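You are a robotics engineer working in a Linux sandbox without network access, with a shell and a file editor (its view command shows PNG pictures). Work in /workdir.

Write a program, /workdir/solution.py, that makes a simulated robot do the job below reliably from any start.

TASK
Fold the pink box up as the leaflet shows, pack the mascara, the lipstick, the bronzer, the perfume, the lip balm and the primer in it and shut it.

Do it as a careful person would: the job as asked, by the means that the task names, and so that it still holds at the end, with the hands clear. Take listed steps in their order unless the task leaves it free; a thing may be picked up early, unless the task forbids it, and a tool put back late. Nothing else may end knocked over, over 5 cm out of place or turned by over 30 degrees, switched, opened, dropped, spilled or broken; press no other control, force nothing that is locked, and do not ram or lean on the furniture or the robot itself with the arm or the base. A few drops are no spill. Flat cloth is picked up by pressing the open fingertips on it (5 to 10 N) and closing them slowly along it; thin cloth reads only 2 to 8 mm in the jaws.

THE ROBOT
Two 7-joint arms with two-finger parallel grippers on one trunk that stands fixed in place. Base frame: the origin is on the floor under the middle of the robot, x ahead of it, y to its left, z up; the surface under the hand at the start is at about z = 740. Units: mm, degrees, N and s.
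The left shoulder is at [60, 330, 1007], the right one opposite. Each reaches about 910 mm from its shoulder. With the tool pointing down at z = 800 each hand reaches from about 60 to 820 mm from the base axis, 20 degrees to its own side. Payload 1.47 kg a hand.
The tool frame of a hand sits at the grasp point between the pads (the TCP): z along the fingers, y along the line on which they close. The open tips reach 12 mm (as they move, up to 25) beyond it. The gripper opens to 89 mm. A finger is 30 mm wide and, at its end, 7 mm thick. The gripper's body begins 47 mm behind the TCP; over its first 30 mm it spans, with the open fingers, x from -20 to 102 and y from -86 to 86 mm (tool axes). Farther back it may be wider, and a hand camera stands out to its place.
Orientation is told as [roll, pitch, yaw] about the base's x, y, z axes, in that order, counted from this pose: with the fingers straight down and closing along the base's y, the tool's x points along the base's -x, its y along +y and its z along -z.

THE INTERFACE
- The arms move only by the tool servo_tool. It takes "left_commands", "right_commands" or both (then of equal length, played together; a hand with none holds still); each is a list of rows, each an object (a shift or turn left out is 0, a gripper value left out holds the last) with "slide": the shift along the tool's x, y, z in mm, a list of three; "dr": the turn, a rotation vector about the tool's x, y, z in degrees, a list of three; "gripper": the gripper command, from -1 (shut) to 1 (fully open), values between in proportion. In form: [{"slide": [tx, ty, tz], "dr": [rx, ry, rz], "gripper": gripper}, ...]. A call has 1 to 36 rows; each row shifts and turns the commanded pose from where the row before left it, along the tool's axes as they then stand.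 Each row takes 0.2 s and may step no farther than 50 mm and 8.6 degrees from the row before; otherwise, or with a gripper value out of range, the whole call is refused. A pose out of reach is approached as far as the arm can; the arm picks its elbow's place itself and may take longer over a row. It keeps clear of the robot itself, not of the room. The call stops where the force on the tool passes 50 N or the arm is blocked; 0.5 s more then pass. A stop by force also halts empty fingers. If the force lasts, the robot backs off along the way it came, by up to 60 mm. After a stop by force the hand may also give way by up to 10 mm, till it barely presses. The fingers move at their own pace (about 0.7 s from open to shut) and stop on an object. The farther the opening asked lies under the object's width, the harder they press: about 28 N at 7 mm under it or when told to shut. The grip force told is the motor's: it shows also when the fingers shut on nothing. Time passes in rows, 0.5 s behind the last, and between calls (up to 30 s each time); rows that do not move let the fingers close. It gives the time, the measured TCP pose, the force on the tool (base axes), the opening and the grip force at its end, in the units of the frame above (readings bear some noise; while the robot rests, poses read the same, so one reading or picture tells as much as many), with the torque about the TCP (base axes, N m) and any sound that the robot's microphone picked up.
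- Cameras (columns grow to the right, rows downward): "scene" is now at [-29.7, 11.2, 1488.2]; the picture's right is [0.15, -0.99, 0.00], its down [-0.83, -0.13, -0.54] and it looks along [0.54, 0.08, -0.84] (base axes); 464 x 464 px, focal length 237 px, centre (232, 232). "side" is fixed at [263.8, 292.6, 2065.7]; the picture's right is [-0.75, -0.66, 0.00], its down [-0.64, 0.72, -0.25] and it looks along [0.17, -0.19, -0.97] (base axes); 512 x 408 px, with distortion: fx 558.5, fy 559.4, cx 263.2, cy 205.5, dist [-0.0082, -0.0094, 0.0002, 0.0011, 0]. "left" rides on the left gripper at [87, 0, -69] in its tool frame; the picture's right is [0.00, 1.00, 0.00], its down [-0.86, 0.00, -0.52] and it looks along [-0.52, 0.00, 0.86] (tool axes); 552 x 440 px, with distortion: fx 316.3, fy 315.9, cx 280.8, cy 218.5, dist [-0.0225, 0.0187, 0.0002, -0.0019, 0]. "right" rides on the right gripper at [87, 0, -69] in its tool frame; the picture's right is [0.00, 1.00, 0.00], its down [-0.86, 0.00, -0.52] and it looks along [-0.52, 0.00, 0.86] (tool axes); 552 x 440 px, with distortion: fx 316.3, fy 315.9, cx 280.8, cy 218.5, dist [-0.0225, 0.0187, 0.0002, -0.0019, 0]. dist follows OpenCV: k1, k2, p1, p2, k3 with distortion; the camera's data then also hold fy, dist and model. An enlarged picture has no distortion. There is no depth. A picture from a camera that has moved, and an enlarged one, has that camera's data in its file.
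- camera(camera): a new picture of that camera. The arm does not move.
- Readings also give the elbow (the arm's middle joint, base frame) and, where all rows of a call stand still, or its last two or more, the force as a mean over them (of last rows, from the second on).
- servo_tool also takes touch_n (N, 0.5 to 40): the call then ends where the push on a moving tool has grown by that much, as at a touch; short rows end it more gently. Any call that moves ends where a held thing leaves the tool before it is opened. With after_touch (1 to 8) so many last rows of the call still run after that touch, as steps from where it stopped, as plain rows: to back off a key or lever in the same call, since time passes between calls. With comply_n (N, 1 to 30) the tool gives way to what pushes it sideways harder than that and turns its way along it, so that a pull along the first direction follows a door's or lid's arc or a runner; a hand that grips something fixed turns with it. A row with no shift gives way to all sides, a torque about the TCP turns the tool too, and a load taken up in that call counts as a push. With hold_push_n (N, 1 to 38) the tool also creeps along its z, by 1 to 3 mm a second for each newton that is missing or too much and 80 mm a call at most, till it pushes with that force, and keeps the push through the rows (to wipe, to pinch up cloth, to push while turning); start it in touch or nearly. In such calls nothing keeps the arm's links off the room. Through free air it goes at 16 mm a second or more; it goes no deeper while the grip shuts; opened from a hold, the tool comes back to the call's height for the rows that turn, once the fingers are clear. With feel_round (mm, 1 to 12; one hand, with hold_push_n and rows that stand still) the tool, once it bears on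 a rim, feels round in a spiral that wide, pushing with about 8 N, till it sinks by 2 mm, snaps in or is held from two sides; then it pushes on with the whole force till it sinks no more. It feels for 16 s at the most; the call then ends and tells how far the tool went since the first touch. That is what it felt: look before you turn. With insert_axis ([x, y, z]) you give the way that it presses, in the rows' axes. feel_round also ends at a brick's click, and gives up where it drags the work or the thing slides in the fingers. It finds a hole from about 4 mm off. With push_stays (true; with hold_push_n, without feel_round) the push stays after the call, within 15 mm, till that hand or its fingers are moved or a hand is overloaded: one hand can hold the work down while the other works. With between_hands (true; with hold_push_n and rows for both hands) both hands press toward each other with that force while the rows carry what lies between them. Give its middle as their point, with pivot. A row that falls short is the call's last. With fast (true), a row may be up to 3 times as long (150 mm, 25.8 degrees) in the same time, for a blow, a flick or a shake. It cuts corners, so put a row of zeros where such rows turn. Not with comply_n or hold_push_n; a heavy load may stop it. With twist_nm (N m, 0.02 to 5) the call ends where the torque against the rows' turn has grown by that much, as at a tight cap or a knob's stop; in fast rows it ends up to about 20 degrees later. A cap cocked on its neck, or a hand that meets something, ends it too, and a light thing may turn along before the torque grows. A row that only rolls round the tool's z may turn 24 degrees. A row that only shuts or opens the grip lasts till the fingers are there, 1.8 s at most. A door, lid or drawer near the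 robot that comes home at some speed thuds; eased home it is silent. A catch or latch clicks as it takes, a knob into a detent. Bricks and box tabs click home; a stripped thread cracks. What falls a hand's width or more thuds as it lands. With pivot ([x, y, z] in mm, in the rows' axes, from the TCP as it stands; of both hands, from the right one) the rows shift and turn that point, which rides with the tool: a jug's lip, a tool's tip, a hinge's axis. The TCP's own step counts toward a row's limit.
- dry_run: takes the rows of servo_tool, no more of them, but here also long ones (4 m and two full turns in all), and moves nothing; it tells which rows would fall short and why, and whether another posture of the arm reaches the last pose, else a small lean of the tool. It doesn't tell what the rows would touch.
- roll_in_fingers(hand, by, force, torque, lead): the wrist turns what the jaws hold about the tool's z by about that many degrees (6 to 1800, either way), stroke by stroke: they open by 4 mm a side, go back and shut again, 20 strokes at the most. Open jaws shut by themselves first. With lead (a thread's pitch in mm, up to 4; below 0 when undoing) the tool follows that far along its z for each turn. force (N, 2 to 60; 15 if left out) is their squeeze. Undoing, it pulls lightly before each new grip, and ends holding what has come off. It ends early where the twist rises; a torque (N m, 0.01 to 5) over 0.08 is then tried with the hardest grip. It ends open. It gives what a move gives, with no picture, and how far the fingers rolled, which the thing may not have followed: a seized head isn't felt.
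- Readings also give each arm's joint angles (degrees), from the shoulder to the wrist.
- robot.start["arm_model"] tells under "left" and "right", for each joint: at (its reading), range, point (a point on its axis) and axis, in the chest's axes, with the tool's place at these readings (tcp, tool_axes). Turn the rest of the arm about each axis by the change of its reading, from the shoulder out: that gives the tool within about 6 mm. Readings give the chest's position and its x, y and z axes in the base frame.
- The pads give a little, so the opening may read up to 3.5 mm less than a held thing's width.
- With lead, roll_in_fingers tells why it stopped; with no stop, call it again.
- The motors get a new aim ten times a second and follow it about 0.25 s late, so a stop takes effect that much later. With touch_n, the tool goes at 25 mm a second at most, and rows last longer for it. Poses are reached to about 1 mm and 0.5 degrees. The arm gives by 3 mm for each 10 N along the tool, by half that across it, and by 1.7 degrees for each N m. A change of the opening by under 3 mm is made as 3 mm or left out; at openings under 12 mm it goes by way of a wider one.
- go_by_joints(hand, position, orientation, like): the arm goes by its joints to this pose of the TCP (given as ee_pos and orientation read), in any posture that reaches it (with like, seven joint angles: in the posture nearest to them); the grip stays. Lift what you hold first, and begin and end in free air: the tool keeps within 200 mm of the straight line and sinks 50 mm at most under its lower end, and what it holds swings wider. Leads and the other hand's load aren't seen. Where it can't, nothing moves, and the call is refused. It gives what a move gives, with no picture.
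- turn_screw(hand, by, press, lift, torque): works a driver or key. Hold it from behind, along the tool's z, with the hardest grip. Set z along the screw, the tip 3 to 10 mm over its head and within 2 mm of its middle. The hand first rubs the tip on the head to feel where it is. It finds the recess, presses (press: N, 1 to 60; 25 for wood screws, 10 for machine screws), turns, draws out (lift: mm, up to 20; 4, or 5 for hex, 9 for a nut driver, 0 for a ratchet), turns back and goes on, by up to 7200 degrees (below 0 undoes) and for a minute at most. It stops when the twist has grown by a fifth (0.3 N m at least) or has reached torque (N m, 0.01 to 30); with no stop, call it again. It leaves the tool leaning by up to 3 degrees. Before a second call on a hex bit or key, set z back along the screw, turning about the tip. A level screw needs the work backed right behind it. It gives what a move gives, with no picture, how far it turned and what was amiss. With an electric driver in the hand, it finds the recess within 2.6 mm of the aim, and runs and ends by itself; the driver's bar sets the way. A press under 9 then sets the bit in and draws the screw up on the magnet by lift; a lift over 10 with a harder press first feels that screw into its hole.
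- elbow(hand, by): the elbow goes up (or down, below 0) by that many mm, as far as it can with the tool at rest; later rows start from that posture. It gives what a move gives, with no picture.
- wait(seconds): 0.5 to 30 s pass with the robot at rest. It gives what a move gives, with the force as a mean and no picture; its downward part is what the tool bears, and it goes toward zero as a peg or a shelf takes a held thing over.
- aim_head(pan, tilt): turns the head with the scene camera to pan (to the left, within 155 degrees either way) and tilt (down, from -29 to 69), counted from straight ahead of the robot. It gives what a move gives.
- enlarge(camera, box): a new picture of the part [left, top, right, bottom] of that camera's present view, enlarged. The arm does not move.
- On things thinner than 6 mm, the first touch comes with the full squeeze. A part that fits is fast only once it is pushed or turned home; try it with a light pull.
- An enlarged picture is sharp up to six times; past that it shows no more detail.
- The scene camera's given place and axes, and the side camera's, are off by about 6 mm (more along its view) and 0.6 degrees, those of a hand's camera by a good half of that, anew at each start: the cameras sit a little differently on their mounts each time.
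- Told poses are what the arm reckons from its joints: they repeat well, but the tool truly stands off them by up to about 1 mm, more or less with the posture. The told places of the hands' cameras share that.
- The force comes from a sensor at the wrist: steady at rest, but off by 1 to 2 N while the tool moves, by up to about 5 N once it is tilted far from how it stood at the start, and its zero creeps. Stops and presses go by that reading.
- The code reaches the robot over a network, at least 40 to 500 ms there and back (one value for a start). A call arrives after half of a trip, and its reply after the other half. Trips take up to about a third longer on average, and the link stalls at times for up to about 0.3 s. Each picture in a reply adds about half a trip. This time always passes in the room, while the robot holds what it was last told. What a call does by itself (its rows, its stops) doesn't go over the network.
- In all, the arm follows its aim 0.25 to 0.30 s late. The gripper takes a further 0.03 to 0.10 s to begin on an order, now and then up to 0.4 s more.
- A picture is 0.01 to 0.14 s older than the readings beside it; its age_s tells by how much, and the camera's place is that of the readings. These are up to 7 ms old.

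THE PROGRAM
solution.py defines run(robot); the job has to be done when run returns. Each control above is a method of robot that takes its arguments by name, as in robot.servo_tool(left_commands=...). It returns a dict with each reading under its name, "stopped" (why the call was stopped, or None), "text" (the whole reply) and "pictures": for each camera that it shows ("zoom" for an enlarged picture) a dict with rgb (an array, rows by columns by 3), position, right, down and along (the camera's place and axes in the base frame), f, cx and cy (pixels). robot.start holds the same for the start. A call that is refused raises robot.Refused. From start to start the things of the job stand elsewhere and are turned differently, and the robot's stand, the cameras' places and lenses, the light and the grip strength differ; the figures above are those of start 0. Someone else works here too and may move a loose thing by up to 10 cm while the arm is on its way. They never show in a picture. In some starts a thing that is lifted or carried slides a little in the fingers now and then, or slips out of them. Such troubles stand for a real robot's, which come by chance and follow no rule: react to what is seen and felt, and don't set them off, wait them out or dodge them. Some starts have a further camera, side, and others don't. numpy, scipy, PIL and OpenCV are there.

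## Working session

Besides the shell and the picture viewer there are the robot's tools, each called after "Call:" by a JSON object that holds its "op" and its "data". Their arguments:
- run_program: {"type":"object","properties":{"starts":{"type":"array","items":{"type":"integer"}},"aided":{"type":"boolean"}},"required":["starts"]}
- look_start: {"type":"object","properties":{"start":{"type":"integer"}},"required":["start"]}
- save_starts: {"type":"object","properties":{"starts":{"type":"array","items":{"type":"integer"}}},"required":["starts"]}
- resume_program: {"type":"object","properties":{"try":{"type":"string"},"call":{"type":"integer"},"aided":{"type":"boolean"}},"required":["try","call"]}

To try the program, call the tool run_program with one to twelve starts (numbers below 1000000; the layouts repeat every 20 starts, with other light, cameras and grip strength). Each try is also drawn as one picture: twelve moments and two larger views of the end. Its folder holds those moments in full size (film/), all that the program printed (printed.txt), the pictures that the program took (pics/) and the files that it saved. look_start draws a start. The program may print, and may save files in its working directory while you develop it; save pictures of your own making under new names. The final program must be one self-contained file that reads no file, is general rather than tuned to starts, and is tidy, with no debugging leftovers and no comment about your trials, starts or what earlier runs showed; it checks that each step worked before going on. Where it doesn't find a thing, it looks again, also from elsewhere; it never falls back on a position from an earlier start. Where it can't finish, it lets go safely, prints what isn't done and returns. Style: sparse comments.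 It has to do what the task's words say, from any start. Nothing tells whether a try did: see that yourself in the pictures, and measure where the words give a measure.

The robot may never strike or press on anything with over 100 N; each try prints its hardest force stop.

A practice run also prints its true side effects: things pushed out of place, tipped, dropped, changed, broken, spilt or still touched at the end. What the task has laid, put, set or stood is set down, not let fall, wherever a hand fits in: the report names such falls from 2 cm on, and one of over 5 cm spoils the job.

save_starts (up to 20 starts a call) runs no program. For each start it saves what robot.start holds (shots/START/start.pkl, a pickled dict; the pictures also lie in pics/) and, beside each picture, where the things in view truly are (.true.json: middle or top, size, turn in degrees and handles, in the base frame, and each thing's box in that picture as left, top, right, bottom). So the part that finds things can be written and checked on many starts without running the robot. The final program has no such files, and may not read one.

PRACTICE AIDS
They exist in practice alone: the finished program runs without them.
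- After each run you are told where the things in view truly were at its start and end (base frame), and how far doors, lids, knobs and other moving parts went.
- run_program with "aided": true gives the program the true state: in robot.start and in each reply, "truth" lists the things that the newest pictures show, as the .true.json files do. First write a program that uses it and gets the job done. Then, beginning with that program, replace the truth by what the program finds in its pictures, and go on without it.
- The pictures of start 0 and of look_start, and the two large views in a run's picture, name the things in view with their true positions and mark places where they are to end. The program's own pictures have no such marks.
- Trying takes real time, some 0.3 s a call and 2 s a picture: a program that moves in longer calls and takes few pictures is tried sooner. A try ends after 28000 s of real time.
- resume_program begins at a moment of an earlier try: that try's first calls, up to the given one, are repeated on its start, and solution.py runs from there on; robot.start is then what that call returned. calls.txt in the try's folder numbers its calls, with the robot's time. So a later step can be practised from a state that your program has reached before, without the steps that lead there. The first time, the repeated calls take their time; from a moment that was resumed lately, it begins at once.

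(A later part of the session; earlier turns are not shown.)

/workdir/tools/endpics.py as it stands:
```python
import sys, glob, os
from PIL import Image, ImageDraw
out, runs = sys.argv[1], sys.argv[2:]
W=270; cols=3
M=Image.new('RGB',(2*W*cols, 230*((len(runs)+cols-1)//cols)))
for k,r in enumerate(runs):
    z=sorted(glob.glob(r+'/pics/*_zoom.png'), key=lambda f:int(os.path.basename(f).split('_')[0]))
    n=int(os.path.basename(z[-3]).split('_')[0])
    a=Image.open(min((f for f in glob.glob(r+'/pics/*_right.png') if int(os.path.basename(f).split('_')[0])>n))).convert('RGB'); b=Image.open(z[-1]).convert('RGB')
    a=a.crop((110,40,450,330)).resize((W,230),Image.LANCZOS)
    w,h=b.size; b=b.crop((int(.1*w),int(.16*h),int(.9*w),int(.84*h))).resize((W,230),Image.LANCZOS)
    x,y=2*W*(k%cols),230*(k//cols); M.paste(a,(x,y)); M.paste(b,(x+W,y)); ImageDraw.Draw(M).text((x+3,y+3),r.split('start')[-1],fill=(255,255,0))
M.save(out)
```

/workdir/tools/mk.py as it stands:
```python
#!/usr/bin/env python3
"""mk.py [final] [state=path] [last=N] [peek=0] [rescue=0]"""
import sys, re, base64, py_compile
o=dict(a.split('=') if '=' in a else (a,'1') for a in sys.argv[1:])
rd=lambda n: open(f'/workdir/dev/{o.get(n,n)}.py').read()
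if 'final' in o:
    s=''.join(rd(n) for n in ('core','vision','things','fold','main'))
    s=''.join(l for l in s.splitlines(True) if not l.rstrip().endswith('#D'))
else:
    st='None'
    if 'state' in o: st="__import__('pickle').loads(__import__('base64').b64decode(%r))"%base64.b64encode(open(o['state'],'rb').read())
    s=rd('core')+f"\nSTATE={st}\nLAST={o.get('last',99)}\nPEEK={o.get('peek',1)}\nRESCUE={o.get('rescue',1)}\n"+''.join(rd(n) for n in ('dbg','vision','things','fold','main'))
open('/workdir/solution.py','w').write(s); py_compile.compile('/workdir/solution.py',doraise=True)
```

Call:
{"op": "run_program", "data": {"starts": [5905,5718,6008,2516,746,5213], "aided": true}}

```text
start 5905: the program ran to its end; ended at 885 s after 442 calls; force stops 0; side effects: none; picture: runs/092_start5905/film.png
truly, at the start (base frame, mm): pink box middle [494.0, 175.0, 741.0], turned -73.0 degrees; mascara middle [503.0, -167.0, 757.0], turned 124.0 degrees; pink box inside top [496.0, 175.0, 743.0], turned -73.0 degrees; lipstick middle [447.0, -220.0, 758.0], turned 124.0 degrees; bronzer middle [592.0, -138.0, 757.0], turned 124.0 degrees; perfume middle [394.0, -142.0, 761.0], turned 124.0 degrees; lip balm middle [468.0, -77.0, 758.0], turned 124.0 degrees; primer middle [539.0, -57.0, 760.0], turned 124.0 degrees; small work board middle [496.0, -135.0, 744.0], turned 124.0 degrees; pink box inner wall middle [358.0, 132.0, 741.0], turned to 0.0 degrees (shut 90.0, open 0.0); pink box wall top middle [381.0, 139.0, 741.0], turned to -0.0 degrees (shut 90.0, open 0.0); pink box front wall middle [405.0, 147.0, 741.0], turned to -0.0 degrees (shut 90.0, open 0.0); pink box right front ear middle [440.0, 29.0, 741.0], turned to -0.0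 degrees (shut 90.0, open 0.0); pink box left front ear middle [366.0, 264.0, 741.0], turned to -0.0 degrees (shut 90.0, open 0.0); pink box right side middle [531.0, 57.0, 741.0], turned to 0.0 degrees (shut 90.0, open 0.0); pink box left side middle [457.0, 292.0, 741.0], turned to 0.0 degrees (shut 90.0, open 0.0)
truly, at the end (base frame, mm): pink box middle [395.0, 218.0, 741.0], turned -90.0 degrees; mascara middle [435.0, 258.0, 752.0], turned -90.0 degrees; pink box inside top [397.0, 218.0, 743.0], turned -90.0 degrees; lipstick middle [431.0, 170.0, 753.0], turned -90.0 degrees; bronzer middle [380.0, 283.0, 752.0], turned 164.0 degrees; lip balm middle [378.0, 191.0, 753.0], turned 164.0 degrees; primer middle [379.0, 151.0, 755.0], turned 164.0 degrees; pink box right lid wing middle [400.0, 121.0, 767.0], turned to 90.0 degrees (shut 90.0, open 0.0); pink box right side middle [395.0, 116.0, 763.0], turned to 89.8 degrees (shut 90.0, open 0.0); pink box left side middle [395.0, 319.0, 763.0], turned to 89.3 degrees (shut 90.0, open 0.0); pink box left lid wing middle [399.0, 315.0, 767.0], turned to 90.2 degrees (shut 90.0, open 0.0); pink box right back ear middle [464.0, 141.0, 763.0], turned to 89.3 degrees (shut 90.0, open 0.0); pink box left back ear middle [463.0, 295.0, 763.0], turned to 89.3 degrees (shut 90.0, open 0.0); pink box left front ear middle [326.0, 292.0, 763.0], turned to 89.5 degrees (shut 90.0, open 0.0); pink box right front ear middle [327.0, 143.0, 763.0], turned to 89.5 degrees (shut 90.0, open 0.0); small work board middle [496.0, -135.0, 744.0], turned 124.0 degrees
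truly, parts that move: pink box inner wall turns from 90 (shut) to 0 (open) degrees: 0 at the start, -1.5 to 110.9 on the way, 87 at the end; pink box wall top turns from 90 (shut) to 0 (open) degrees: -0 at the start, -0 to 92.1 on the way, 92 at the end; pink box front wall turns from 90 (shut) to 0 (open) degrees: -0 at the start, -0 to 90.7 on the way, 89.3 at the end; pink box right front ear turns from 90 (shut) to 0 (open) degrees: -0 at the start, -12.2 to 172 on the way, 89.5 at the end; pink box left front ear turns from 90 (shut) to 0 (open) degrees: -0 at the start, -9.6 to 172 on the way, 89.5 at the end; pink box right side turns from 90 (shut) to 0 (open) degrees: 0 at the start, 0 to 140.9 on the way, 89.8 at the end; pink box left side turns from 90 (shut) to 0 (open) degrees: 0 at the start, 0 to 139.7 on the way, 89.3 at the end; pink box back wall turns from 90 (shut) to 0 (open) degrees: -0 at the start, -0.1 to 90.6 on the way, 87.1 at the end
The box is folded, packed and shut.

start 5718: the program ran to its end; ended at 738 s after 417 calls; force stops 0; side effects: none; picture: runs/092_start5718/film.png
truly, at the start (base frame, mm): pink box middle [549.0, 173.0, 741.0], turned -109.0 degrees; mascara middle [568.0, -104.0, 757.0], turned -108.0 degrees; pink box inside top [550.0, 172.0, 743.0], turned -109.0 degrees; lipstick middle [644.0, -116.0, 758.0], turned -108.0 degrees; bronzer middle [490.0, -52.0, 757.0], turned -108.0 degrees; perfume middle [615.0, -205.0, 761.0], turned -108.0 degrees; lip balm middle [518.0, -187.0, 758.0], turned -108.0 degrees; primer middle [459.0, -143.0, 760.0], turned -108.0 degrees; small work board middle [547.0, -129.0, 744.0], turned -108.0 degrees; pink box right front ear middle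 [419.0, 87.0, 741.0], turned to -0.0 degrees (shut 90.0, open 0.0); pink box inner wall middle [414.0, 219.0, 741.0], turned to 0.0 degrees (shut 90.0, open 0.0); pink box wall top middle [437.0, 211.0, 741.0], turned to -0.0 degrees (shut 90.0, open 0.0); pink box front wall middle [461.0, 203.0, 741.0], turned to -0.0 degrees (shut 90.0, open 0.0); pink box right side middle [509.0, 56.0, 741.0], turned to 0.0 degrees (shut 90.0, open 0.0); pink box right back ear middle [596.0, 26.0, 741.0], turned to 0.0 degrees (shut 90.0, open 0.0); pink box right lid wing middle [686.0, 6.0, 741.0], turned to 0.0 degrees (shut 90.0, open 0.0)
truly, at the end (base frame, mm): pink box middle [446.0, 213.0, 741.0], turned -90.0 degrees; mascara middle [481.0, 253.0, 752.0], turned -90.0 degrees; pink box inside top [447.0, 213.0, 743.0], turned -90.0 degrees; lipstick middle [483.0, 161.0, 753.0], turned -89.0 degrees; bronzer middle [427.0, 277.0, 752.0], turned -67.0 degrees; perfume middle [427.0, 227.0, 756.0], turned 1.0 degrees; lip balm middle [427.0, 185.0, 753.0], turned -67.0 degrees; primer middle [428.0, 145.0, 755.0], turned -67.0 degrees; pink box right lid wing middle [450.0, 116.0, 769.0], turned to 89.4 degrees (shut 90.0, open 0.0); pink box left lid wing middle [450.0, 311.0, 769.0], turned to 89.2 degrees (shut 90.0, open 0.0); pink box right side middle [446.0, 111.0, 763.0], turned to 89.1 degrees (shut 90.0, open 0.0); pink box left side middle [445.0, 315.0, 763.0], turned to 89.1 degrees (shut 90.0, open 0.0); pink box right back ear middle [514.0, 136.0, 763.0], turned to 89.3 degrees (shut 90.0, open 0.0); pink box left back ear middle [514.0, 291.0, 763.0], turned to 89.3 degrees (shut 90.0, open 0.0); pink box right front ear middle [377.0, 138.0, 763.0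], turned to 89.5 degrees (shut 90.0, open 0.0); pink box left front ear middle [377.0, 288.0, 763.0], turned to 89.5 degrees (shut 90.0, open 0.0)
truly, parts that move: pink box right front ear turns from 90 (shut) to 0 (open) degrees: -0 at the start, -13.5 to 172 on the way, 89.5 at the end; pink box inner wall turns from 90 (shut) to 0 (open) degrees: 0 at the start, -5.6 to 110.5 on the way, 88.7 at the end; pink box wall top turns from 90 (shut) to 0 (open) degrees: -0 at the start, -4.4 to 90.4 on the way, 90.3 at the end; pink box front wall turns from 90 (shut) to 0 (open) degrees: -0 at the start, -0 to 90.6 on the way, 89.3 at the end; pink box right side turns from 90 (shut) to 0 (open) degrees: 0 at the start, 0 to 141.5 on the way, 89.1 at the end; pink box right back ear turns from 90 (shut) to 0 (open) degrees: 0 at the start, -13.4 to 172 on the way, 89.3 at the end; pink box right lid wing turns from 90 (shut) to 0 (open) degrees: 0 at the start, 0 to 172 on the way, 89.4 at the end; pink box back wall turns from 90 (shut) to 0 (open) degrees: -0 at the start, -0.1 to 90.6 on the way, 87 at the end
The box is folded, packed and shut.

start 6008: the program ran to its end; ended at 834 s after 450 calls; force stops 0; side effects: none; picture: runs/092_start6008/film.png
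truly, at the start (base frame, mm): pink box middle [489.0, 184.0, 741.0], turned -75.0 degrees; mascara middle [470.0, -104.0, 757.0], turned -98.0 degrees; pink box inside top [491.0, 185.0, 743.0], turned -75.0 degrees; lipstick middle [547.0, -104.0, 758.0], turned -98.0 degrees; bronzer middle [385.0, -65.0, 757.0], turned -98.0 degrees; perfume middle [533.0, -197.0, 761.0], turned -98.0 degrees; lip balm middle [434.0, -194.0, 758.0], turned -98.0 degrees; primer middle [369.0, -160.0, 760.0], turned -98.0 degrees; small work board middle [454.0, -132.0, 744.0], turned -98.0 degrees; pink box front wall middle [399.0, 160.0, 741.0], turned to -0.0 degrees (shut 90.0, open 0.0); pink box wall top middle [375.0, 154.0, 741.0], turned to -0.0 degrees (shut 90.0, open 0.0); pink box inner wall middle [351.0, 148.0, 741.0], turned to 0.0 degrees (shut 90.0, open 0.0); pink box left front ear middle [365.0, 279.0, 741.0], turned to -0.0 degrees (shut 90.0, open 0.0); pink box left side middle [457.0, 303.0, 741.0], turned to 0.0 degrees (shut 90.0, open 0.0); pink box right front ear middle [428.0, 41.0, 741.0], turned to -0.0 degrees (shut 90.0, open 0.0); pink box right side middle [521.0, 65.0, 741.0], turned to 0.0 degrees (shut 90.0, open 0.0)
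truly, at the end (base frame, mm): pink box middle [397.0, 217.0, 741.0], turned -90.0 degrees; mascara middle [432.0, 257.0, 752.0], turned -90.0 degrees; pink box inside top [399.0, 217.0, 743.0], turned -90.0 degrees; lipstick middle [432.0, 167.0, 753.0], turned -90.0 degrees; bronzer middle [377.0, 284.0, 752.0], turned -59.0 degrees; perfume middle [380.0, 233.0, 756.0], turned 0.0 degrees; primer middle [380.0, 153.0, 755.0], turned -59.0 degrees; pink box right lid wing middle [401.0, 120.0, 769.0], turned to 88.8 degrees (shut 90.0, open 0.0); pink box right side middle [397.0, 116.0, 763.0], turned to 90.3 degrees (shut 90.0, open 0.0); pink box left lid wing middle [401.0, 314.0, 769.0], turned to 90.3 degrees (shut 90.0, open 0.0); pink box left side middle [397.0, 319.0, 763.0], turned to 89.2 degrees (shut 90.0, open 0.0); pink box right back ear middle [465.0, 140.0, 763.0], turned to 89.4 degrees (shut 90.0, open 0.0); pink box right front ear middle [329.0, 143.0, 763.0], turned to 89.5 degrees (shut 90.0, open 0.0); pink box left back ear middle [466.0, 295.0, 763.0], turned to 89.3 degrees (shut 90.0, open 0.0); pink box left front ear middle [329.0, 292.0, 763.0], turned to 89.5 degrees (shut 90.0, open 0.0); small work board middle [454.0, -132.0, 744.0], turned -98.0 degrees
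truly, parts that move: pink box front wall turns from 90 (shut) to 0 (open) degrees: -0 at the start, -0 to 90.7 on the way, 89.3 at the end; pink box wall top turns from 90 (shut) to 0 (open) degrees: -0 at the start, -0 to 91.4 on the way, 91.3 at the end; pink box inner wall turns from 90 (shut) to 0 (open) degrees: 0 at the start, -1.4 to 110.7 on the way, 87.7 at the end; pink box left front ear turns from 90 (shut) to 0 (open) degrees: -0 at the start, -10.3 to 172 on the way, 89.5 at the end; pink box left side turns from 90 (shut) to 0 (open) degrees: 0 at the start, 0 to 140 on the way, 89.2 at the end; pink box right front ear turns from 90 (shut) to 0 (open) degrees: -0 at the start, -12 to 172 on the way, 89.5 at the end; pink box right side turns from 90 (shut) to 0 (open) degrees: 0 at the start, 0 to 141 on the way, 90.3 at the end; pink box back wall turns from 90 (shut) to 0 (open) degrees: -0 at the start, -0.1 to 90.6 on the way, 87 at the end
The box is folded, packed and shut.

start 2516: the program ran to its end; ended at 780 s after 464 calls; force stops 0; side effects: none; picture: runs/092_start2516/film.png
truly, at the start (base frame, mm): pink box middle [431.0, 193.0, 741.0], turned -101.0 degrees; mascara middle [529.0, -129.0, 757.0], turned 172.0 degrees; pink box inside top [432.0, 193.0, 743.0], turned -101.0 degrees; lipstick middle [530.0, -206.0, 758.0], turned 172.0 degrees; bronzer middle [568.0, -44.0, 757.0], turned 172.0 degrees; perfume middle [437.0, -192.0, 761.0], turned 172.0 degrees; lip balm middle [439.0, -94.0, 758.0], turned 172.0 degrees; primer middle [473.0, -28.0, 760.0], turned 172.0 degrees; pink box right side middle [407.0, 72.0, 741.0], turned to 0.0 degrees (shut 90.0, open 0.0); pink box back wall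 middle [522.0, 175.0, 741.0], turned to -0.0 degrees (shut 90.0, open 0.0); pink box right back ear middle [498.0, 55.0, 741.0], turned to 0.0 degrees (shut 90.0, open 0.0); pink box front wall middle [339.0, 211.0, 741.0], turned to -0.0 degrees (shut 90.0, open 0.0); pink box right front ear middle [314.0, 91.0, 741.0], turned to -0.0 degrees (shut 90.0, open 0.0); pink box wall top middle [315.0, 216.0, 741.0], turned to -0.0 degrees (shut 90.0, open 0.0); small work board middle [501.0, -113.0, 744.0], turned 172.0 degrees; pink box inner wall middle [291.0, 221.0, 741.0], turned to -0.0 degrees (shut 90.0, open 0.0)
truly, at the end (base frame, mm): pink box middle [394.0, 219.0, 741.0], turned -90.0 degrees; mascara middle [433.0, 259.0, 752.0], turned -90.0 degrees; pink box inside top [396.0, 219.0, 743.0], turned -90.0 degrees; lipstick middle [433.0, 167.0, 753.0], turned -91.0 degrees; bronzer middle [378.0, 284.0, 752.0], turned -149.0 degrees; perfume middle [379.0, 235.0, 756.0], turned 180.0 degrees; lip balm middle [376.0, 193.0, 753.0], turned -150.0 degrees; primer middle [377.0, 152.0, 755.0], turned -149.0 degrees; pink box left lid wing middle [399.0, 316.0, 768.0], turned to 89.0 degrees (shut 90.0, open 0.0); pink box right lid wing middle [398.0, 121.0, 768.0], turned to 89.1 degrees (shut 90.0, open 0.0); pink box left side middle [395.0, 320.0, 763.0], turned to 89.2 degrees (shut 90.0, open 0.0); pink box right side middle [394.0, 117.0, 763.0], turned to 89.9 degrees (shut 90.0, open 0.0); pink box right back ear middle [463.0, 141.0, 763.0], turned to 89.3 degrees (shut 90.0, open 0.0); pink box left back ear middle [463.0, 296.0, 763.0], turned to 89.3 degrees (shut 90.0, open 0.0); pink box left front ear middle [326.0, 294.0, 763.0], turned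 to 89.5 degrees (shut 90.0, open 0.0); small work board middle [501.0, -113.0, 744.0], turned 172.0 degrees
truly, parts that move: pink box right side turns from 90 (shut) to 0 (open) degrees: 0 at the start, 0 to 140.9 on the way, 89.9 at the end; pink box back wall turns from 90 (shut) to 0 (open) degrees: -0 at the start, -0.1 to 90.6 on the way, 87 at the end; pink box right back ear turns from 90 (shut) to 0 (open) degrees: 0 at the start, -12.4 to 172 on the way, 89.3 at the end; pink box front wall turns from 90 (shut) to 0 (open) degrees: -0 at the start, -0 to 90.6 on the way, 89.3 at the end; pink box right front ear turns from 90 (shut) to 0 (open) degrees: -0 at the start, -12.4 to 172 on the way, 89.5 at the end; pink box wall top turns from 90 (shut) to 0 (open) degrees: -0 at the start, -0 to 90.8 on the way, 90.7 at the end; pink box inner wall turns from 90 (shut) to 0 (open) degrees: -0 at the start, -1.5 to 110.3 on the way, 88.3 at the end; pink box left back ear turns from 90 (shut) to 0 (open) degrees: 0 at the start, -10.3 to 172 on the way, 89.3 at the end
The box is folded, packed and shut.

start 746: the program ran to its end; ended at 780 s after 453 calls; force stops 0; side effects: none; picture: runs/092_start746/film.png
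truly, at the start (base frame, mm): pink box middle [509.0, 135.0, 741.0], turned -99.0 degrees; mascara middle [538.0, -193.0, 757.0], turned 170.0 degrees; pink box inside top [511.0, 134.0, 743.0], turned -99.0 degrees; lipstick middle [537.0, -270.0, 758.0], turned 170.0 degrees; bronzer middle [579.0, -109.0, 757.0], turned 170.0 degrees; perfume middle [444.0, -254.0, 761.0], turned 170.0 degrees; lip balm middle [449.0, -156.0, 758.0], turned 170.0 degrees; primer middle [485.0, -91.0, 760.0], turned 170.0 degrees; small work board middle [511.0, -176.0, 744.0], turned 170.0 degrees; pink box right front ear middle [396.0, 27.0, 741.0], turned to -0.0 degrees (shut 90.0, open 0.0); pink box wall top middle [392.0, 152.0, 741.0], turned to -0.0 degrees (shut 90.0, open 0.0); pink box front wall middle [417.0, 149.0, 741.0], turned to -0.0 degrees (shut 90.0, open 0.0); pink box inner wall middle [368.0, 156.0, 741.0], turned to 0.0 degrees (shut 90.0, open 0.0); pink box right side middle [491.0, 13.0, 741.0], turned to 0.0 degrees (shut 90.0, open 0.0); pink box left front ear middle [434.0, 271.0, 741.0], turned to -0.0 degrees (shut 90.0, open 0.0); pink box right back ear middle [582.0, -1.0, 741.0], turned to 0.0 degrees (shut 90.0, open 0.0)
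truly, at the end (base frame, mm): pink box middle [406.0, 223.0, 741.0], turned -90.0 degrees; mascara middle [446.0, 263.0, 752.0], turned -90.0 degrees; pink box inside top [407.0, 223.0, 743.0], turned -90.0 degrees; lipstick middle [443.0, 171.0, 753.0], turned -90.0 degrees; bronzer middle [388.0, 288.0, 752.0], turned -150.0 degrees; perfume middle [389.0, 240.0, 756.0], turned -180.0 degrees; lip balm middle [388.0, 198.0, 753.0], turned -150.0 degrees; primer middle [390.0, 156.0, 755.0], turned -150.0 degrees; pink box left lid wing middle [410.0, 321.0, 769.0], turned to 88.8 degrees (shut 90.0, open 0.0); pink box right lid wing middle [411.0, 126.0, 769.0], turned to 88.9 degrees (shut 90.0, open 0.0); pink box left side middle [405.0, 325.0, 763.0], turned to 89.3 degrees (shut 90.0, open 0.0); pink box right side middle [406.0, 122.0, 763.0], turned to 90.4 degrees (shut 90.0, open 0.0); pink box left back ear middle [474.0, 301.0, 763.0], turned to 89.3 degrees (shut 90.0, open 0.0); pink box right back ear middle [475.0, 147.0, 763.0], turned to 89.4 degrees (shut 90.0, open 0.0); pink box left front ear middle [337.0, 298.0, 763.0], turned to 89.5 degrees (shut 90.0, open 0.0); pink box right front ear middle [338.0, 149.0, 763.0], turned to 89.5 degrees (shut 90.0, open 0.0)
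truly, parts that move: pink box right front ear turns from 90 (shut) to 0 (open) degrees: -0 at the start, -10.5 to 172 on the way, 89.5 at the end; pink box wall top turns from 90 (shut) to 0 (open) degrees: -0 at the start, -3.2 to 91.5 on the way, 91.4 at the end; pink box front wall turns from 90 (shut) to 0 (open) degrees: -0 at the start, -0 to 90.7 on the way, 89.3 at the end; pink box inner wall turns from 90 (shut) to 0 (open) degrees: 0 at the start, -4.2 to 110.6 on the way, 87.6 at the end; pink box right side turns from 90 (shut) to 0 (open) degrees: 0 at the start, 0 to 140.1 on the way, 90.4 at the end; pink box left front ear turns from 90 (shut) to 0 (open) degrees: -0 at the start, -14.6 to 172 on the way, 89.5 at the end; pink box right back ear turns from 90 (shut) to 0 (open) degrees: 0 at the start, -10.5 to 172 on the way, 89.4 at the end; pink box back wall turns from 90 (shut) to 0 (open) degrees: -0 at the start, -0.1 to 90.6 on the way, 87 at the end
The box is folded, packed and shut.

start 5213: the program ran to its end; ended at 779 s after 445 calls; force stops 0; side effects: none; picture: runs/092_start5213/film.png
truly, at the start (base frame, mm): pink box middle [443.0, 120.0, 741.0], turned -92.0 degrees; mascara middle [431.0, -206.0, 757.0], turned 152.0 degrees; pink box inside top [444.0, 120.0, 743.0], turned -92.0 degrees; lipstick middle [406.0, -279.0, 758.0], turned 152.0 degrees; bronzer middle [497.0, -139.0, 757.0], turned 152.0 degrees; perfume middle [323.0, -234.0, 761.0], turned 152.0 degrees; lip balm middle [359.0, -142.0, 758.0], turned 152.0 degrees; primer middle [413.0, -92.0, 760.0], turned 152.0 degrees; pink box right side middle [437.0, -3.0, 741.0], turned to 0.0 degrees (shut 90.0, open 0.0); pink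 box back wall middle [536.0, 116.0, 741.0], turned to -0.0 degrees (shut 90.0, open 0.0); pink box right back ear middle [530.0, -6.0, 741.0], turned to 0.0 degrees (shut 90.0, open 0.0); small work board middle [411.0, -181.0, 744.0], turned 152.0 degrees; pink box front wall middle [349.0, 124.0, 741.0], turned to -0.0 degrees (shut 90.0, open 0.0); pink box right front ear middle [342.0, 1.0, 741.0], turned to -0.0 degrees (shut 90.0, open 0.0); pink box wall top middle [325.0, 125.0, 741.0], turned to -0.0 degrees (shut 90.0, open 0.0); pink box inner wall middle [300.0, 126.0, 741.0], turned to 0.0 degrees (shut 90.0, open 0.0)
truly, at the end (base frame, mm): pink box middle [399.0, 222.0, 741.0], turned -90.0 degrees; mascara middle [435.0, 261.0, 752.0], turned -90.0 degrees; pink box inside top [401.0, 222.0, 743.0], turned -90.0 degrees; lipstick middle [434.0, 171.0, 753.0], turned -90.0 degrees; bronzer middle [382.0, 286.0, 752.0], turned -170.0 degrees; perfume middle [382.0, 238.0, 756.0], turned 180.0 degrees; lip balm middle [382.0, 196.0, 753.0], turned -168.0 degrees; primer middle [382.0, 155.0, 755.0], turned -169.0 degrees; pink box right lid wing middle [403.0, 124.0, 769.0], turned to 88.3 degrees (shut 90.0, open 0.0); pink box right side middle [399.0, 120.0, 763.0], turned to 90.1 degrees (shut 90.0, open 0.0); pink box left lid wing middle [404.0, 319.0, 769.0], turned to 88.5 degrees (shut 90.0, open 0.0); pink box left side middle [400.0, 323.0, 763.0], turned to 89.3 degrees (shut 90.0, open 0.0); pink box left back ear middle [468.0, 299.0, 763.0], turned to 89.3 degrees (shut 90.0, open 0.0); pink box right front ear middle [330.0, 148.0, 763.0], turned to 89.5 degrees (shut 90.0, open 0.0); pink box left front ear middle [331.0, 297.0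, 763.0], turned to 89.5 degrees (shut 90.0, open 0.0); pink box lid middle [406.0, 222.0, 785.0], turned to 92.5 degrees (shut 90.0, open 0.0)
truly, parts that move: pink box right side turns from 90 (shut) to 0 (open) degrees: 0 at the start, 0 to 141.5 on the way, 90.1 at the end; pink box back wall turns from 90 (shut) to 0 (open) degrees: -0 at the start, -0.1 to 90.6 on the way, 87 at the end; pink box right back ear turns from 90 (shut) to 0 (open) degrees: 0 at the start, -13.4 to 172 on the way, 89.3 at the end; pink box front wall turns from 90 (shut) to 0 (open) degrees: -0 at the start, -0 to 90.7 on the way, 89.3 at the end; pink box right front ear turns from 90 (shut) to 0 (open) degrees: -0 at the start, -13.4 to 172 on the way, 89.5 at the end; pink box wall top turns from 90 (shut) to 0 (open) degrees: -0 at the start, -0 to 98.2 on the way, 91.5 at the end; pink box inner wall turns from 90 (shut) to 0 (open) degrees: 0 at the start, -1.5 to 109.1 on the way, 87.5 at the end; pink box lid turns from 90 (shut) to 0 (open) degrees: 0 at the start, 0 to 92.5 on the way, 92.5 at the end
The box is folded, packed and shut.
```

```bash
cd /workdir; for d in runs/092_start*; do echo == $d; grep -E "FAILED|leant|BAD|spot 100" $d/log.txt | cut -c1-170; grep "#" $d/log.txt | cut -c1-90 | sed 's/[0-9.]\+/N/g' | sort | uniq -c | sort -rn | head -8; done; python3 tools/endpics.py pics/end092.png runs/092_start*
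```

```text
== runs/092_start2516
FAILED the lipstick is not in the fingers n=334
    mascara spot 100 0.75 [432.  261.8  92. ] err [-3.   2.8  2. ]
    lipstick spot 100 0.75 [434.5 168.8  88. ] err [-0.5  0.8 -1. ]
    bronzer spot 100 0.78 [378.  285.3   0. ] err [-2.   1.3  0. ]
    perfume spot 100 0.71 [378.5 238.3   4. ] err [-2.5  3.3  4. ]
    lip balm spot 100 0.76 [379.5 193.3   0. ] err [0.5 0.3 0. ]
    primer spot 100 0.86 [379.  154.3   0. ] err [-1.   1.3  0. ]
      2    # stopped in row N (left hand): the held thing left the tool; the commanded pose is now
      1    # heard: click, click
== runs/092_start5213
    mascara spot 100 0.73 [433.1 264.   90. ] err [-1.9  2.   0. ]
    lipstick spot 100 0.75 [434.6 172.   88. ] err [ 0.6  1.  -2. ]
    bronzer spot 100 0.79 [381.6 288.    0. ] err [-1.4  1.   0. ]
    perfume spot 100 0.68 [380.1 240.5  -4. ] err [-2.9  2.5 -4. ]
    lip balm spot 100 0.77 [384.1 196.5   0. ] err [1.1 0.5 0. ]
    primer spot 100 0.84 [382.6 157.    0. ] err [-0.4  1.   0. ]
      3    # stopped in row N (left hand): the held thing left the tool; the commanded pose is now
      1    # heard: click, click
== runs/092_start5718
    mascara spot 100 0.77 [479.5 257.4  90. ] err [-2.5  2.4  0. ]
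    lipstick spot 100 0.79 [482.5 163.9  92. ] err [-1.5  0.9  1. ]
    bronzer spot 100 0.79 [427.  279.4   0. ] err [-2.   1.4  0. ]
    perfume spot 100 0.71 [426.5 231.9   4. ] err [-2.5  3.9  3. ]
    lip balm spot 100 0.76 [429.  187.4   0. ] err [1.  0.4 0. ]
    primer spot 100 0.86 [429.  147.9   0. ] err [-0.   0.9  0. ]
      2    # stopped in row N (left hand): the held thing left the tool; the commanded pose is now
      1    # heard: click, click
== runs/092_start5905
    mascara spot 100 0.75 [434.4 260.7  90. ] err [-2.6  2.7  0. ]
    lipstick spot 100 0.75 [432.9 171.2  88. ] err [-1.1  0.2 -2. ]
    bronzer spot 100 0.78 [381.4 284.2   0. ] err [-1.6  1.2  0. ]
    perfume spot 100 0.70 [378.9 237.2  -2. ] err [-3.1  3.2 -3. ]
    lip balm spot 100 0.78 [381.9 191.7   0. ] err [-0.1  0.7  0. ]
    primer spot 100 0.85 [380.9 152.2   0. ] err [-2.1  1.2  0. ]
      1    # stopped in row N (left hand): the held thing left the tool; the commanded pose is now
      1    # heard: click, click
== runs/092_start6008
    mascara spot 100 0.78 [431.1 259.8  92. ] err [-1.9  1.8  2. ]
    lipstick spot 100 0.77 [433.1 168.3  88. ] err [ 0.1  0.3 -2. ]
    bronzer spot 100 0.77 [376.1 285.3   0. ] err [-1.9  0.3  0. ]
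    perfume spot 100 0.73 [379.1 236.8  -4. ] err [-2.9  1.8 -4. ]
    lip balm spot 100 0.77 [380.6 193.3   0. ] err [ 0.6 -0.7  0. ]
    primer spot 100 0.87 [381.6 154.3   0. ] err [-0.4  0.3  0. ]
      2    # stopped in row N (left hand): the held thing left the tool; the commanded pose is now
      1    # heard: click, click
== runs/092_start746
FAILED the lipstick is not in the fingers n=323
    mascara spot 100 0.77 [447.1 264.9  90. ] err [0.1 1.9 0. ]
    lipstick spot 100 0.77 [445.6 171.9  88. ] err [ 1.6  0.9 -2. ]
    bronzer spot 100 0.79 [389.6 288.4   0. ] err [-0.4  1.4  0. ]
    perfume spot 100 0.72 [389.1 242.4   6. ] err [-0.9  2.4  6. ]
    lip balm spot 100 0.76 [392.1 198.4   0. ] err [2.1 0.4 0. ]
    primer spot 100 0.86 [392.6 156.9   0. ] err [0.6 0.9 0. ]
      2    # stopped in row N (left hand): the held thing left the tool; the commanded pose is now
      1    # stopped in row N (right hand): the held thing left the tool; the commanded pose is no
      1    # heard: click, click
```

View /workdir/pics/end092.png

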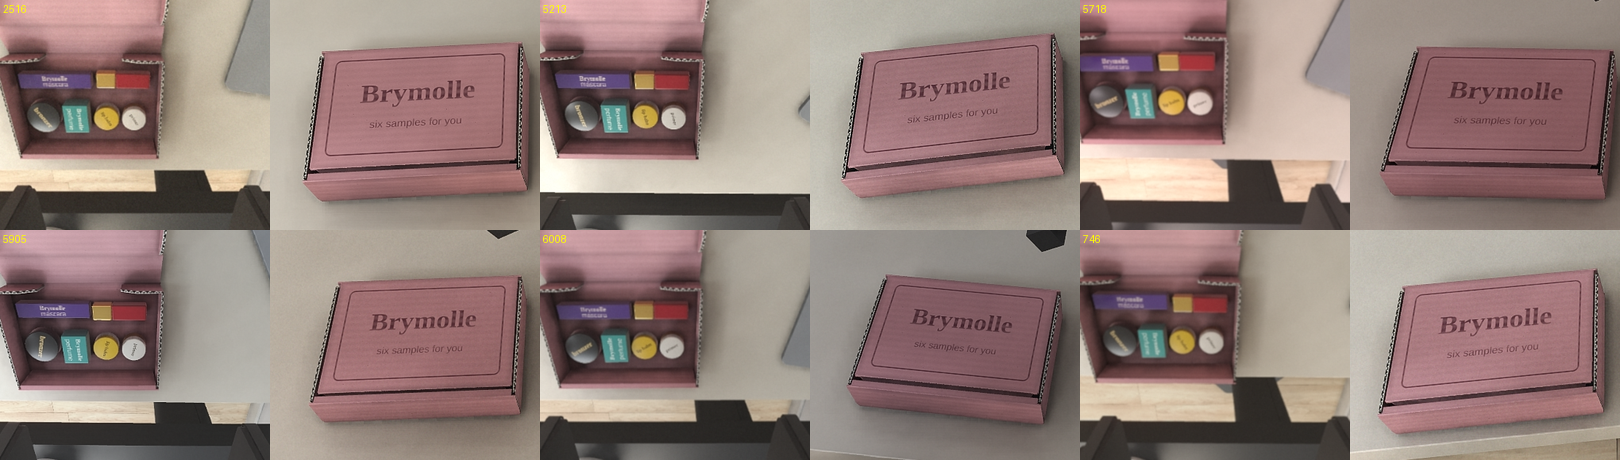

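```bash
cd /workdir && python3 tools/mk.py final && cp solution.py final_v4.py && rm -rf dev_v4 && mkdir dev_v4 && cp dev/{core,vision,things,fold,main}.py dev_v4/ && grep -nE "log\(|show\(|peek\(|told\(|judge\(|note\(|truth|open\(|pickle|Proxy|STATE|rivals\b" solution.py; python3 -m pyflakes solution.py 2>/dev/null; wc solution.py; awk 'length>140' solution.py | wc -l
```

```text
 1312  8083 66447 solution.py
0
```

Call:
{"op": "run_program", "data": {"starts": [7005,7106,7208,7311,7413,7515,7616,7718,7802,7909,8012,8119], "aided": false}}

```text
start 7005: the program ran to its end; ended at 833 s after 446 calls; force stops 0; side effects: none; picture: runs/093_start7005/film.png
truly, at the start (base frame, mm): pink box middle [494.0, 175.0, 741.0], turned -73.0 degrees; mascara middle [503.0, -167.0, 757.0], turned 124.0 degrees; pink box inside top [496.0, 175.0, 743.0], turned -73.0 degrees; lipstick middle [447.0, -220.0, 758.0], turned 124.0 degrees; bronzer middle [592.0, -138.0, 757.0], turned 124.0 degrees; perfume middle [394.0, -142.0, 761.0], turned 124.0 degrees; lip balm middle [468.0, -77.0, 758.0], turned 124.0 degrees; primer middle [539.0, -57.0, 760.0], turned 124.0 degrees; pink box front wall middle [405.0, 147.0, 741.0], turned to -0.0 degrees (shut 90.0, open 0.0); pink box wall top middle [381.0, 139.0, 741.0], turned to -0.0 degrees (shut 90.0, open 0.0); pink box inner wall middle [358.0, 132.0, 741.0], turned to 0.0 degrees (shut 90.0, open 0.0); pink box left front ear middle [366.0, 263.0, 741.0], turned to -0.0 degrees (shut 90.0, open 0.0); pink box left side middle [457.0, 292.0, 741.0], turned to 0.0 degrees (shut 90.0, open 0.0); pink box back wall middle [583.0, 203.0, 741.0], turned to -0.0 degrees (shut 90.0, open 0.0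); pink box right front ear middle [440.0, 29.0, 741.0], turned to -0.0 degrees (shut 90.0, open 0.0); pink box right side middle [531.0, 57.0, 741.0], turned to 0.0 degrees (shut 90.0, open 0.0)
truly, at the end (base frame, mm): pink box middle [398.0, 218.0, 741.0], turned -90.0 degrees; mascara middle [433.0, 259.0, 752.0], turned -90.0 degrees; pink box inside top [399.0, 218.0, 743.0], turned -90.0 degrees; lipstick middle [435.0, 168.0, 753.0], turned -90.0 degrees; bronzer middle [379.0, 281.0, 752.0], turned 165.0 degrees; perfume middle [379.0, 236.0, 756.0], turned -179.0 degrees; lip balm middle [379.0, 192.0, 753.0], turned 164.0 degrees; primer middle [381.0, 153.0, 755.0], turned 165.0 degrees; pink box right lid wing middle [403.0, 121.0, 769.0], turned to 89.5 degrees (shut 90.0, open 0.0); pink box right side middle [399.0, 117.0, 763.0], turned to 90.1 degrees (shut 90.0, open 0.0); pink box left lid wing middle [401.0, 315.0, 769.0], turned to 89.4 degrees (shut 90.0, open 0.0); pink box left side middle [397.0, 320.0, 763.0], turned to 89.0 degrees (shut 90.0, open 0.0); pink box right back ear middle [467.0, 142.0, 763.0], turned to 89.3 degrees (shut 90.0, open 0.0); pink box left back ear middle [466.0, 296.0, 763.0], turned to 89.4 degrees (shut 90.0, open 0.0); pink box right front ear middle [330.0, 143.0, 763.0], turned to 89.5 degrees (shut 90.0, open 0.0); pink box left front ear middle [329.0, 292.0, 763.0], turned to 89.5 degrees (shut 90.0, open 0.0)
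truly, parts that move: pink box front wall turns from 90 (shut) to 0 (open) degrees: -0 at the start, -0 to 90.7 on the way, 89.3 at the end; pink box wall top turns from 90 (shut) to 0 (open) degrees: -0 at the start, -0 to 86.2 on the way, 86.1 at the end; pink box inner wall turns from 90 (shut) to 0 (open) degrees: 0 at the start, -1.5 to 111 on the way, 92.9 at the end; pink box left front ear turns from 90 (shut) to 0 (open) degrees: -0 at the start, -9.9 to 172 on the way, 89.5 at the end; pink box left side turns from 90 (shut) to 0 (open) degrees: 0 at the start, 0 to 139.8 on the way, 89 at the end; pink box back wall turns from 90 (shut) to 0 (open) degrees: -0 at the start, -0.1 to 90.6 on the way, 87 at the end; pink box right front ear turns from 90 (shut) to 0 (open) degrees: -0 at the start, -11.2 to 172 on the way, 89.5 at the end; pink box right side turns from 90 (shut) to 0 (open) degrees: 0 at the start, 0 to 140.3 on the way, 90.1 at the end
The box is folded, packed and shut.

start 7106: the program ran to its end; ended at 799 s after 445 calls; force stops 0; side effects: none; picture: runs/093_start7106/film.png
truly, at the start (base frame, mm): pink box middle [509.0, 135.0, 741.0], turned -99.0 degrees; mascara middle [538.0, -193.0, 757.0], turned 170.0 degrees; pink box inside top [511.0, 134.0, 743.0], turned -99.0 degrees; lipstick middle [537.0, -270.0, 758.0], turned 170.0 degrees; bronzer middle [579.0, -109.0, 757.0], turned 170.0 degrees; perfume middle [444.0, -254.0, 761.0], turned 170.0 degrees; lip balm middle [449.0, -156.0, 758.0], turned 170.0 degrees; primer middle [485.0, -91.0, 760.0], turned 170.0 degrees; pink box front wall middle [417.0, 149.0, 741.0], turned to -0.0 degrees (shut 90.0, open 0.0); pink box right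 side middle [491.0, 13.0, 741.0], turned to 0.0 degrees (shut 90.0, open 0.0); pink box right front ear middle [396.0, 27.0, 741.0], turned to -0.0 degrees (shut 90.0, open 0.0); pink box wall top middle [392.0, 152.0, 741.0], turned to -0.0 degrees (shut 90.0, open 0.0); pink box inner wall middle [368.0, 156.0, 741.0], turned to 0.0 degrees (shut 90.0, open 0.0); small work board middle [511.0, -176.0, 744.0], turned 170.0 degrees; pink box back wall middle [601.0, 121.0, 741.0], turned to -0.0 degrees (shut 90.0, open 0.0); pink box right back ear middle [582.0, -1.0, 741.0], turned to 0.0 degrees (shut 90.0, open 0.0)
truly, at the end (base frame, mm): pink box middle [409.0, 217.0, 741.0], turned -90.0 degrees; mascara middle [446.0, 258.0, 752.0], turned -90.0 degrees; pink box inside top [411.0, 217.0, 743.0], turned -90.0 degrees; lipstick middle [444.0, 166.0, 753.0], turned -89.0 degrees; bronzer middle [390.0, 284.0, 752.0], turned -150.0 degrees; lip balm middle [390.0, 192.0, 753.0], turned -149.0 degrees; primer middle [390.0, 152.0, 755.0], turned -151.0 degrees; pink box right lid wing middle [413.0, 120.0, 768.0], turned to 89.2 degrees (shut 90.0, open 0.0); pink box left lid wing middle [414.0, 315.0, 768.0], turned to 89.0 degrees (shut 90.0, open 0.0); pink box right side middle [409.0, 116.0, 763.0], turned to 90.1 degrees (shut 90.0, open 0.0); pink box left side middle [409.0, 319.0, 763.0], turned to 89.1 degrees (shut 90.0, open 0.0); pink box right back ear middle [478.0, 140.0, 763.0], turned to 89.3 degrees (shut 90.0, open 0.0); pink box left back ear middle [478.0, 295.0, 763.0], turned to 89.3 degrees (shut 90.0, open 0.0); pink box left front ear middle [341.0, 292.0, 763.0], turned to 89.5 degrees (shut 90.0, open 0.0); pink box right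 front ear middle [341.0, 143.0, 763.0], turned to 89.5 degrees (shut 90.0, open 0.0); pink box lid middle [416.0, 217.0, 784.0], turned to 92.9 degrees (shut 90.0, open 0.0)
truly, parts that move: pink box front wall turns from 90 (shut) to 0 (open) degrees: -0 at the start, -0 to 90.7 on the way, 89.3 at the end; pink box right side turns from 90 (shut) to 0 (open) degrees: 0 at the start, 0 to 140.5 on the way, 90.1 at the end; pink box right front ear turns from 90 (shut) to 0 (open) degrees: -0 at the start, -11.5 to 172 on the way, 89.5 at the end; pink box wall top turns from 90 (shut) to 0 (open) degrees: -0 at the start, -3.4 to 90.5 on the way, 90.4 at the end; pink box inner wall turns from 90 (shut) to 0 (open) degrees: 0 at the start, -4.4 to 110.3 on the way, 88.7 at the end; pink box back wall turns from 90 (shut) to 0 (open) degrees: -0 at the start, -0.1 to 90.6 on the way, 87 at the end; pink box right back ear turns from 90 (shut) to 0 (open) degrees: 0 at the start, -11.5 to 172 on the way, 89.3 at the end; pink box lid turns from 90 (shut) to 0 (open) degrees: 0 at the start, -0.1 to 92.9 on the way, 92.9 at the end
The box is folded, packed and shut.

start 7208: the program ran to its end; ended at 849 s after 447 calls; force stops 0; side effects: none; picture: runs/093_start7208/film.png
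truly, at the start (base frame, mm): pink box middle [489.0, 184.0, 741.0], turned -75.0 degrees; mascara middle [470.0, -104.0, 757.0], turned -98.0 degrees; pink box inside top [490.0, 185.0, 743.0], turned -75.0 degrees; lipstick middle [547.0, -103.0, 758.0], turned -98.0 degrees; bronzer middle [385.0, -65.0, 757.0], turned -98.0 degrees; perfume middle [533.0, -196.0, 761.0], turned -98.0 degrees; lip balm middle [435.0, -194.0, 758.0], turned -98.0 degrees; primer middle [369.0, -160.0, 760.0], turned -98.0 degrees; small work board middle [454.0, -132.0, 744.0], turned -98.0 degrees; pink box wall top middle [375.0, 154.0, 741.0], turned to -0.0 degrees (shut 90.0, open 0.0); pink box inner wall middle [351.0, 148.0, 741.0], turned to 0.0 degrees (shut 90.0, open 0.0); pink box front wall middle [399.0, 160.0, 741.0], turned to -0.0 degrees (shut 90.0, open 0.0); pink box right front ear middle [428.0, 41.0, 741.0], turned to -0.0 degrees (shut 90.0, open 0.0); pink box right side middle [521.0, 65.0, 741.0], turned to 0.0 degrees (shut 90.0, open 0.0); pink box left front ear middle [365.0, 279.0, 741.0], turned to -0.0 degrees (shut 90.0, open 0.0); pink box left side middle [457.0, 303.0, 741.0], turned to 0.0 degrees (shut 90.0, open 0.0)
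truly, at the end (base frame, mm): pink box middle [394.0, 218.0, 741.0], turned -89.0 degrees; mascara middle [431.0, 256.0, 752.0], turned -89.0 degrees; pink box inside top [396.0, 218.0, 743.0], turned -89.0 degrees; lipstick middle [431.0, 166.0, 753.0], turned -90.0 degrees; bronzer middle [373.0, 281.0, 752.0], turned -59.0 degrees; perfume middle [376.0, 234.0, 756.0], turned 1.0 degrees; lip balm middle [376.0, 190.0, 753.0], turned -57.0 degrees; primer middle [377.0, 151.0, 755.0], turned -58.0 degrees; pink box right lid wing middle [400.0, 121.0, 768.0], turned to 90.4 degrees (shut 90.0, open 0.0); pink box right side middle [396.0, 116.0, 763.0], turned to 90.4 degrees (shut 90.0, open 0.0); pink box left lid wing middle [398.0, 315.0, 768.0], turned to 89.6 degrees (shut 90.0, open 0.0); pink box left side middle [393.0, 319.0, 763.0], turned to 89.1 degrees (shut 90.0, open 0.0); pink box right back ear middle [464.0, 142.0, 763.0], turned to 89.4 degrees (shut 90.0, open 0.0); pink box left back ear middle [462.0, 296.0, 763.0], turned to 89.3 degrees (shut 90.0, open 0.0); pink box right front ear middle [327.0, 143.0, 763.0], turned to 89.5 degrees (shut 90.0, open 0.0); pink box left front ear middle [325.0, 291.0, 763.0], turned to 89.5 degrees (shut 90.0, open 0.0)
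truly, parts that move: pink box wall top turns from 90 (shut) to 0 (open) degrees: -0 at the start, -0 to 90.1 on the way, 90 at the end; pink box inner wall turns from 90 (shut) to 0 (open) degrees: 0 at the start, -1.4 to 111.1 on the way, 89.1 at the end; pink box front wall turns from 90 (shut) to 0 (open) degrees: -0 at the start, -0 to 90.7 on the way, 89.3 at the end; pink box right front ear turns from 90 (shut) to 0 (open) degrees: -0 at the start, -12.6 to 172 on the way, 89.5 at the end; pink box right side turns from 90 (shut) to 0 (open) degrees: 0 at the start, 0 to 141.1 on the way, 90.4 at the end; pink box left front ear turns from 90 (shut) to 0 (open) degrees: -0 at the start, -11.8 to 172 on the way, 89.5 at the end; pink box left side turns from 90 (shut) to 0 (open) degrees: 0 at the start, 0 to 140.7 on the way, 89.1 at the end; pink box back wall turns from 90 (shut) to 0 (open) degrees: -0 at the start, -0.1 to 90.6 on the way, 87 at the end
The box is folded, packed and shut.

start 7311: the program ran to its end; ended at 837 s after 467 calls; force stops 0; side effects: none; picture: runs/093_start7311/film.png
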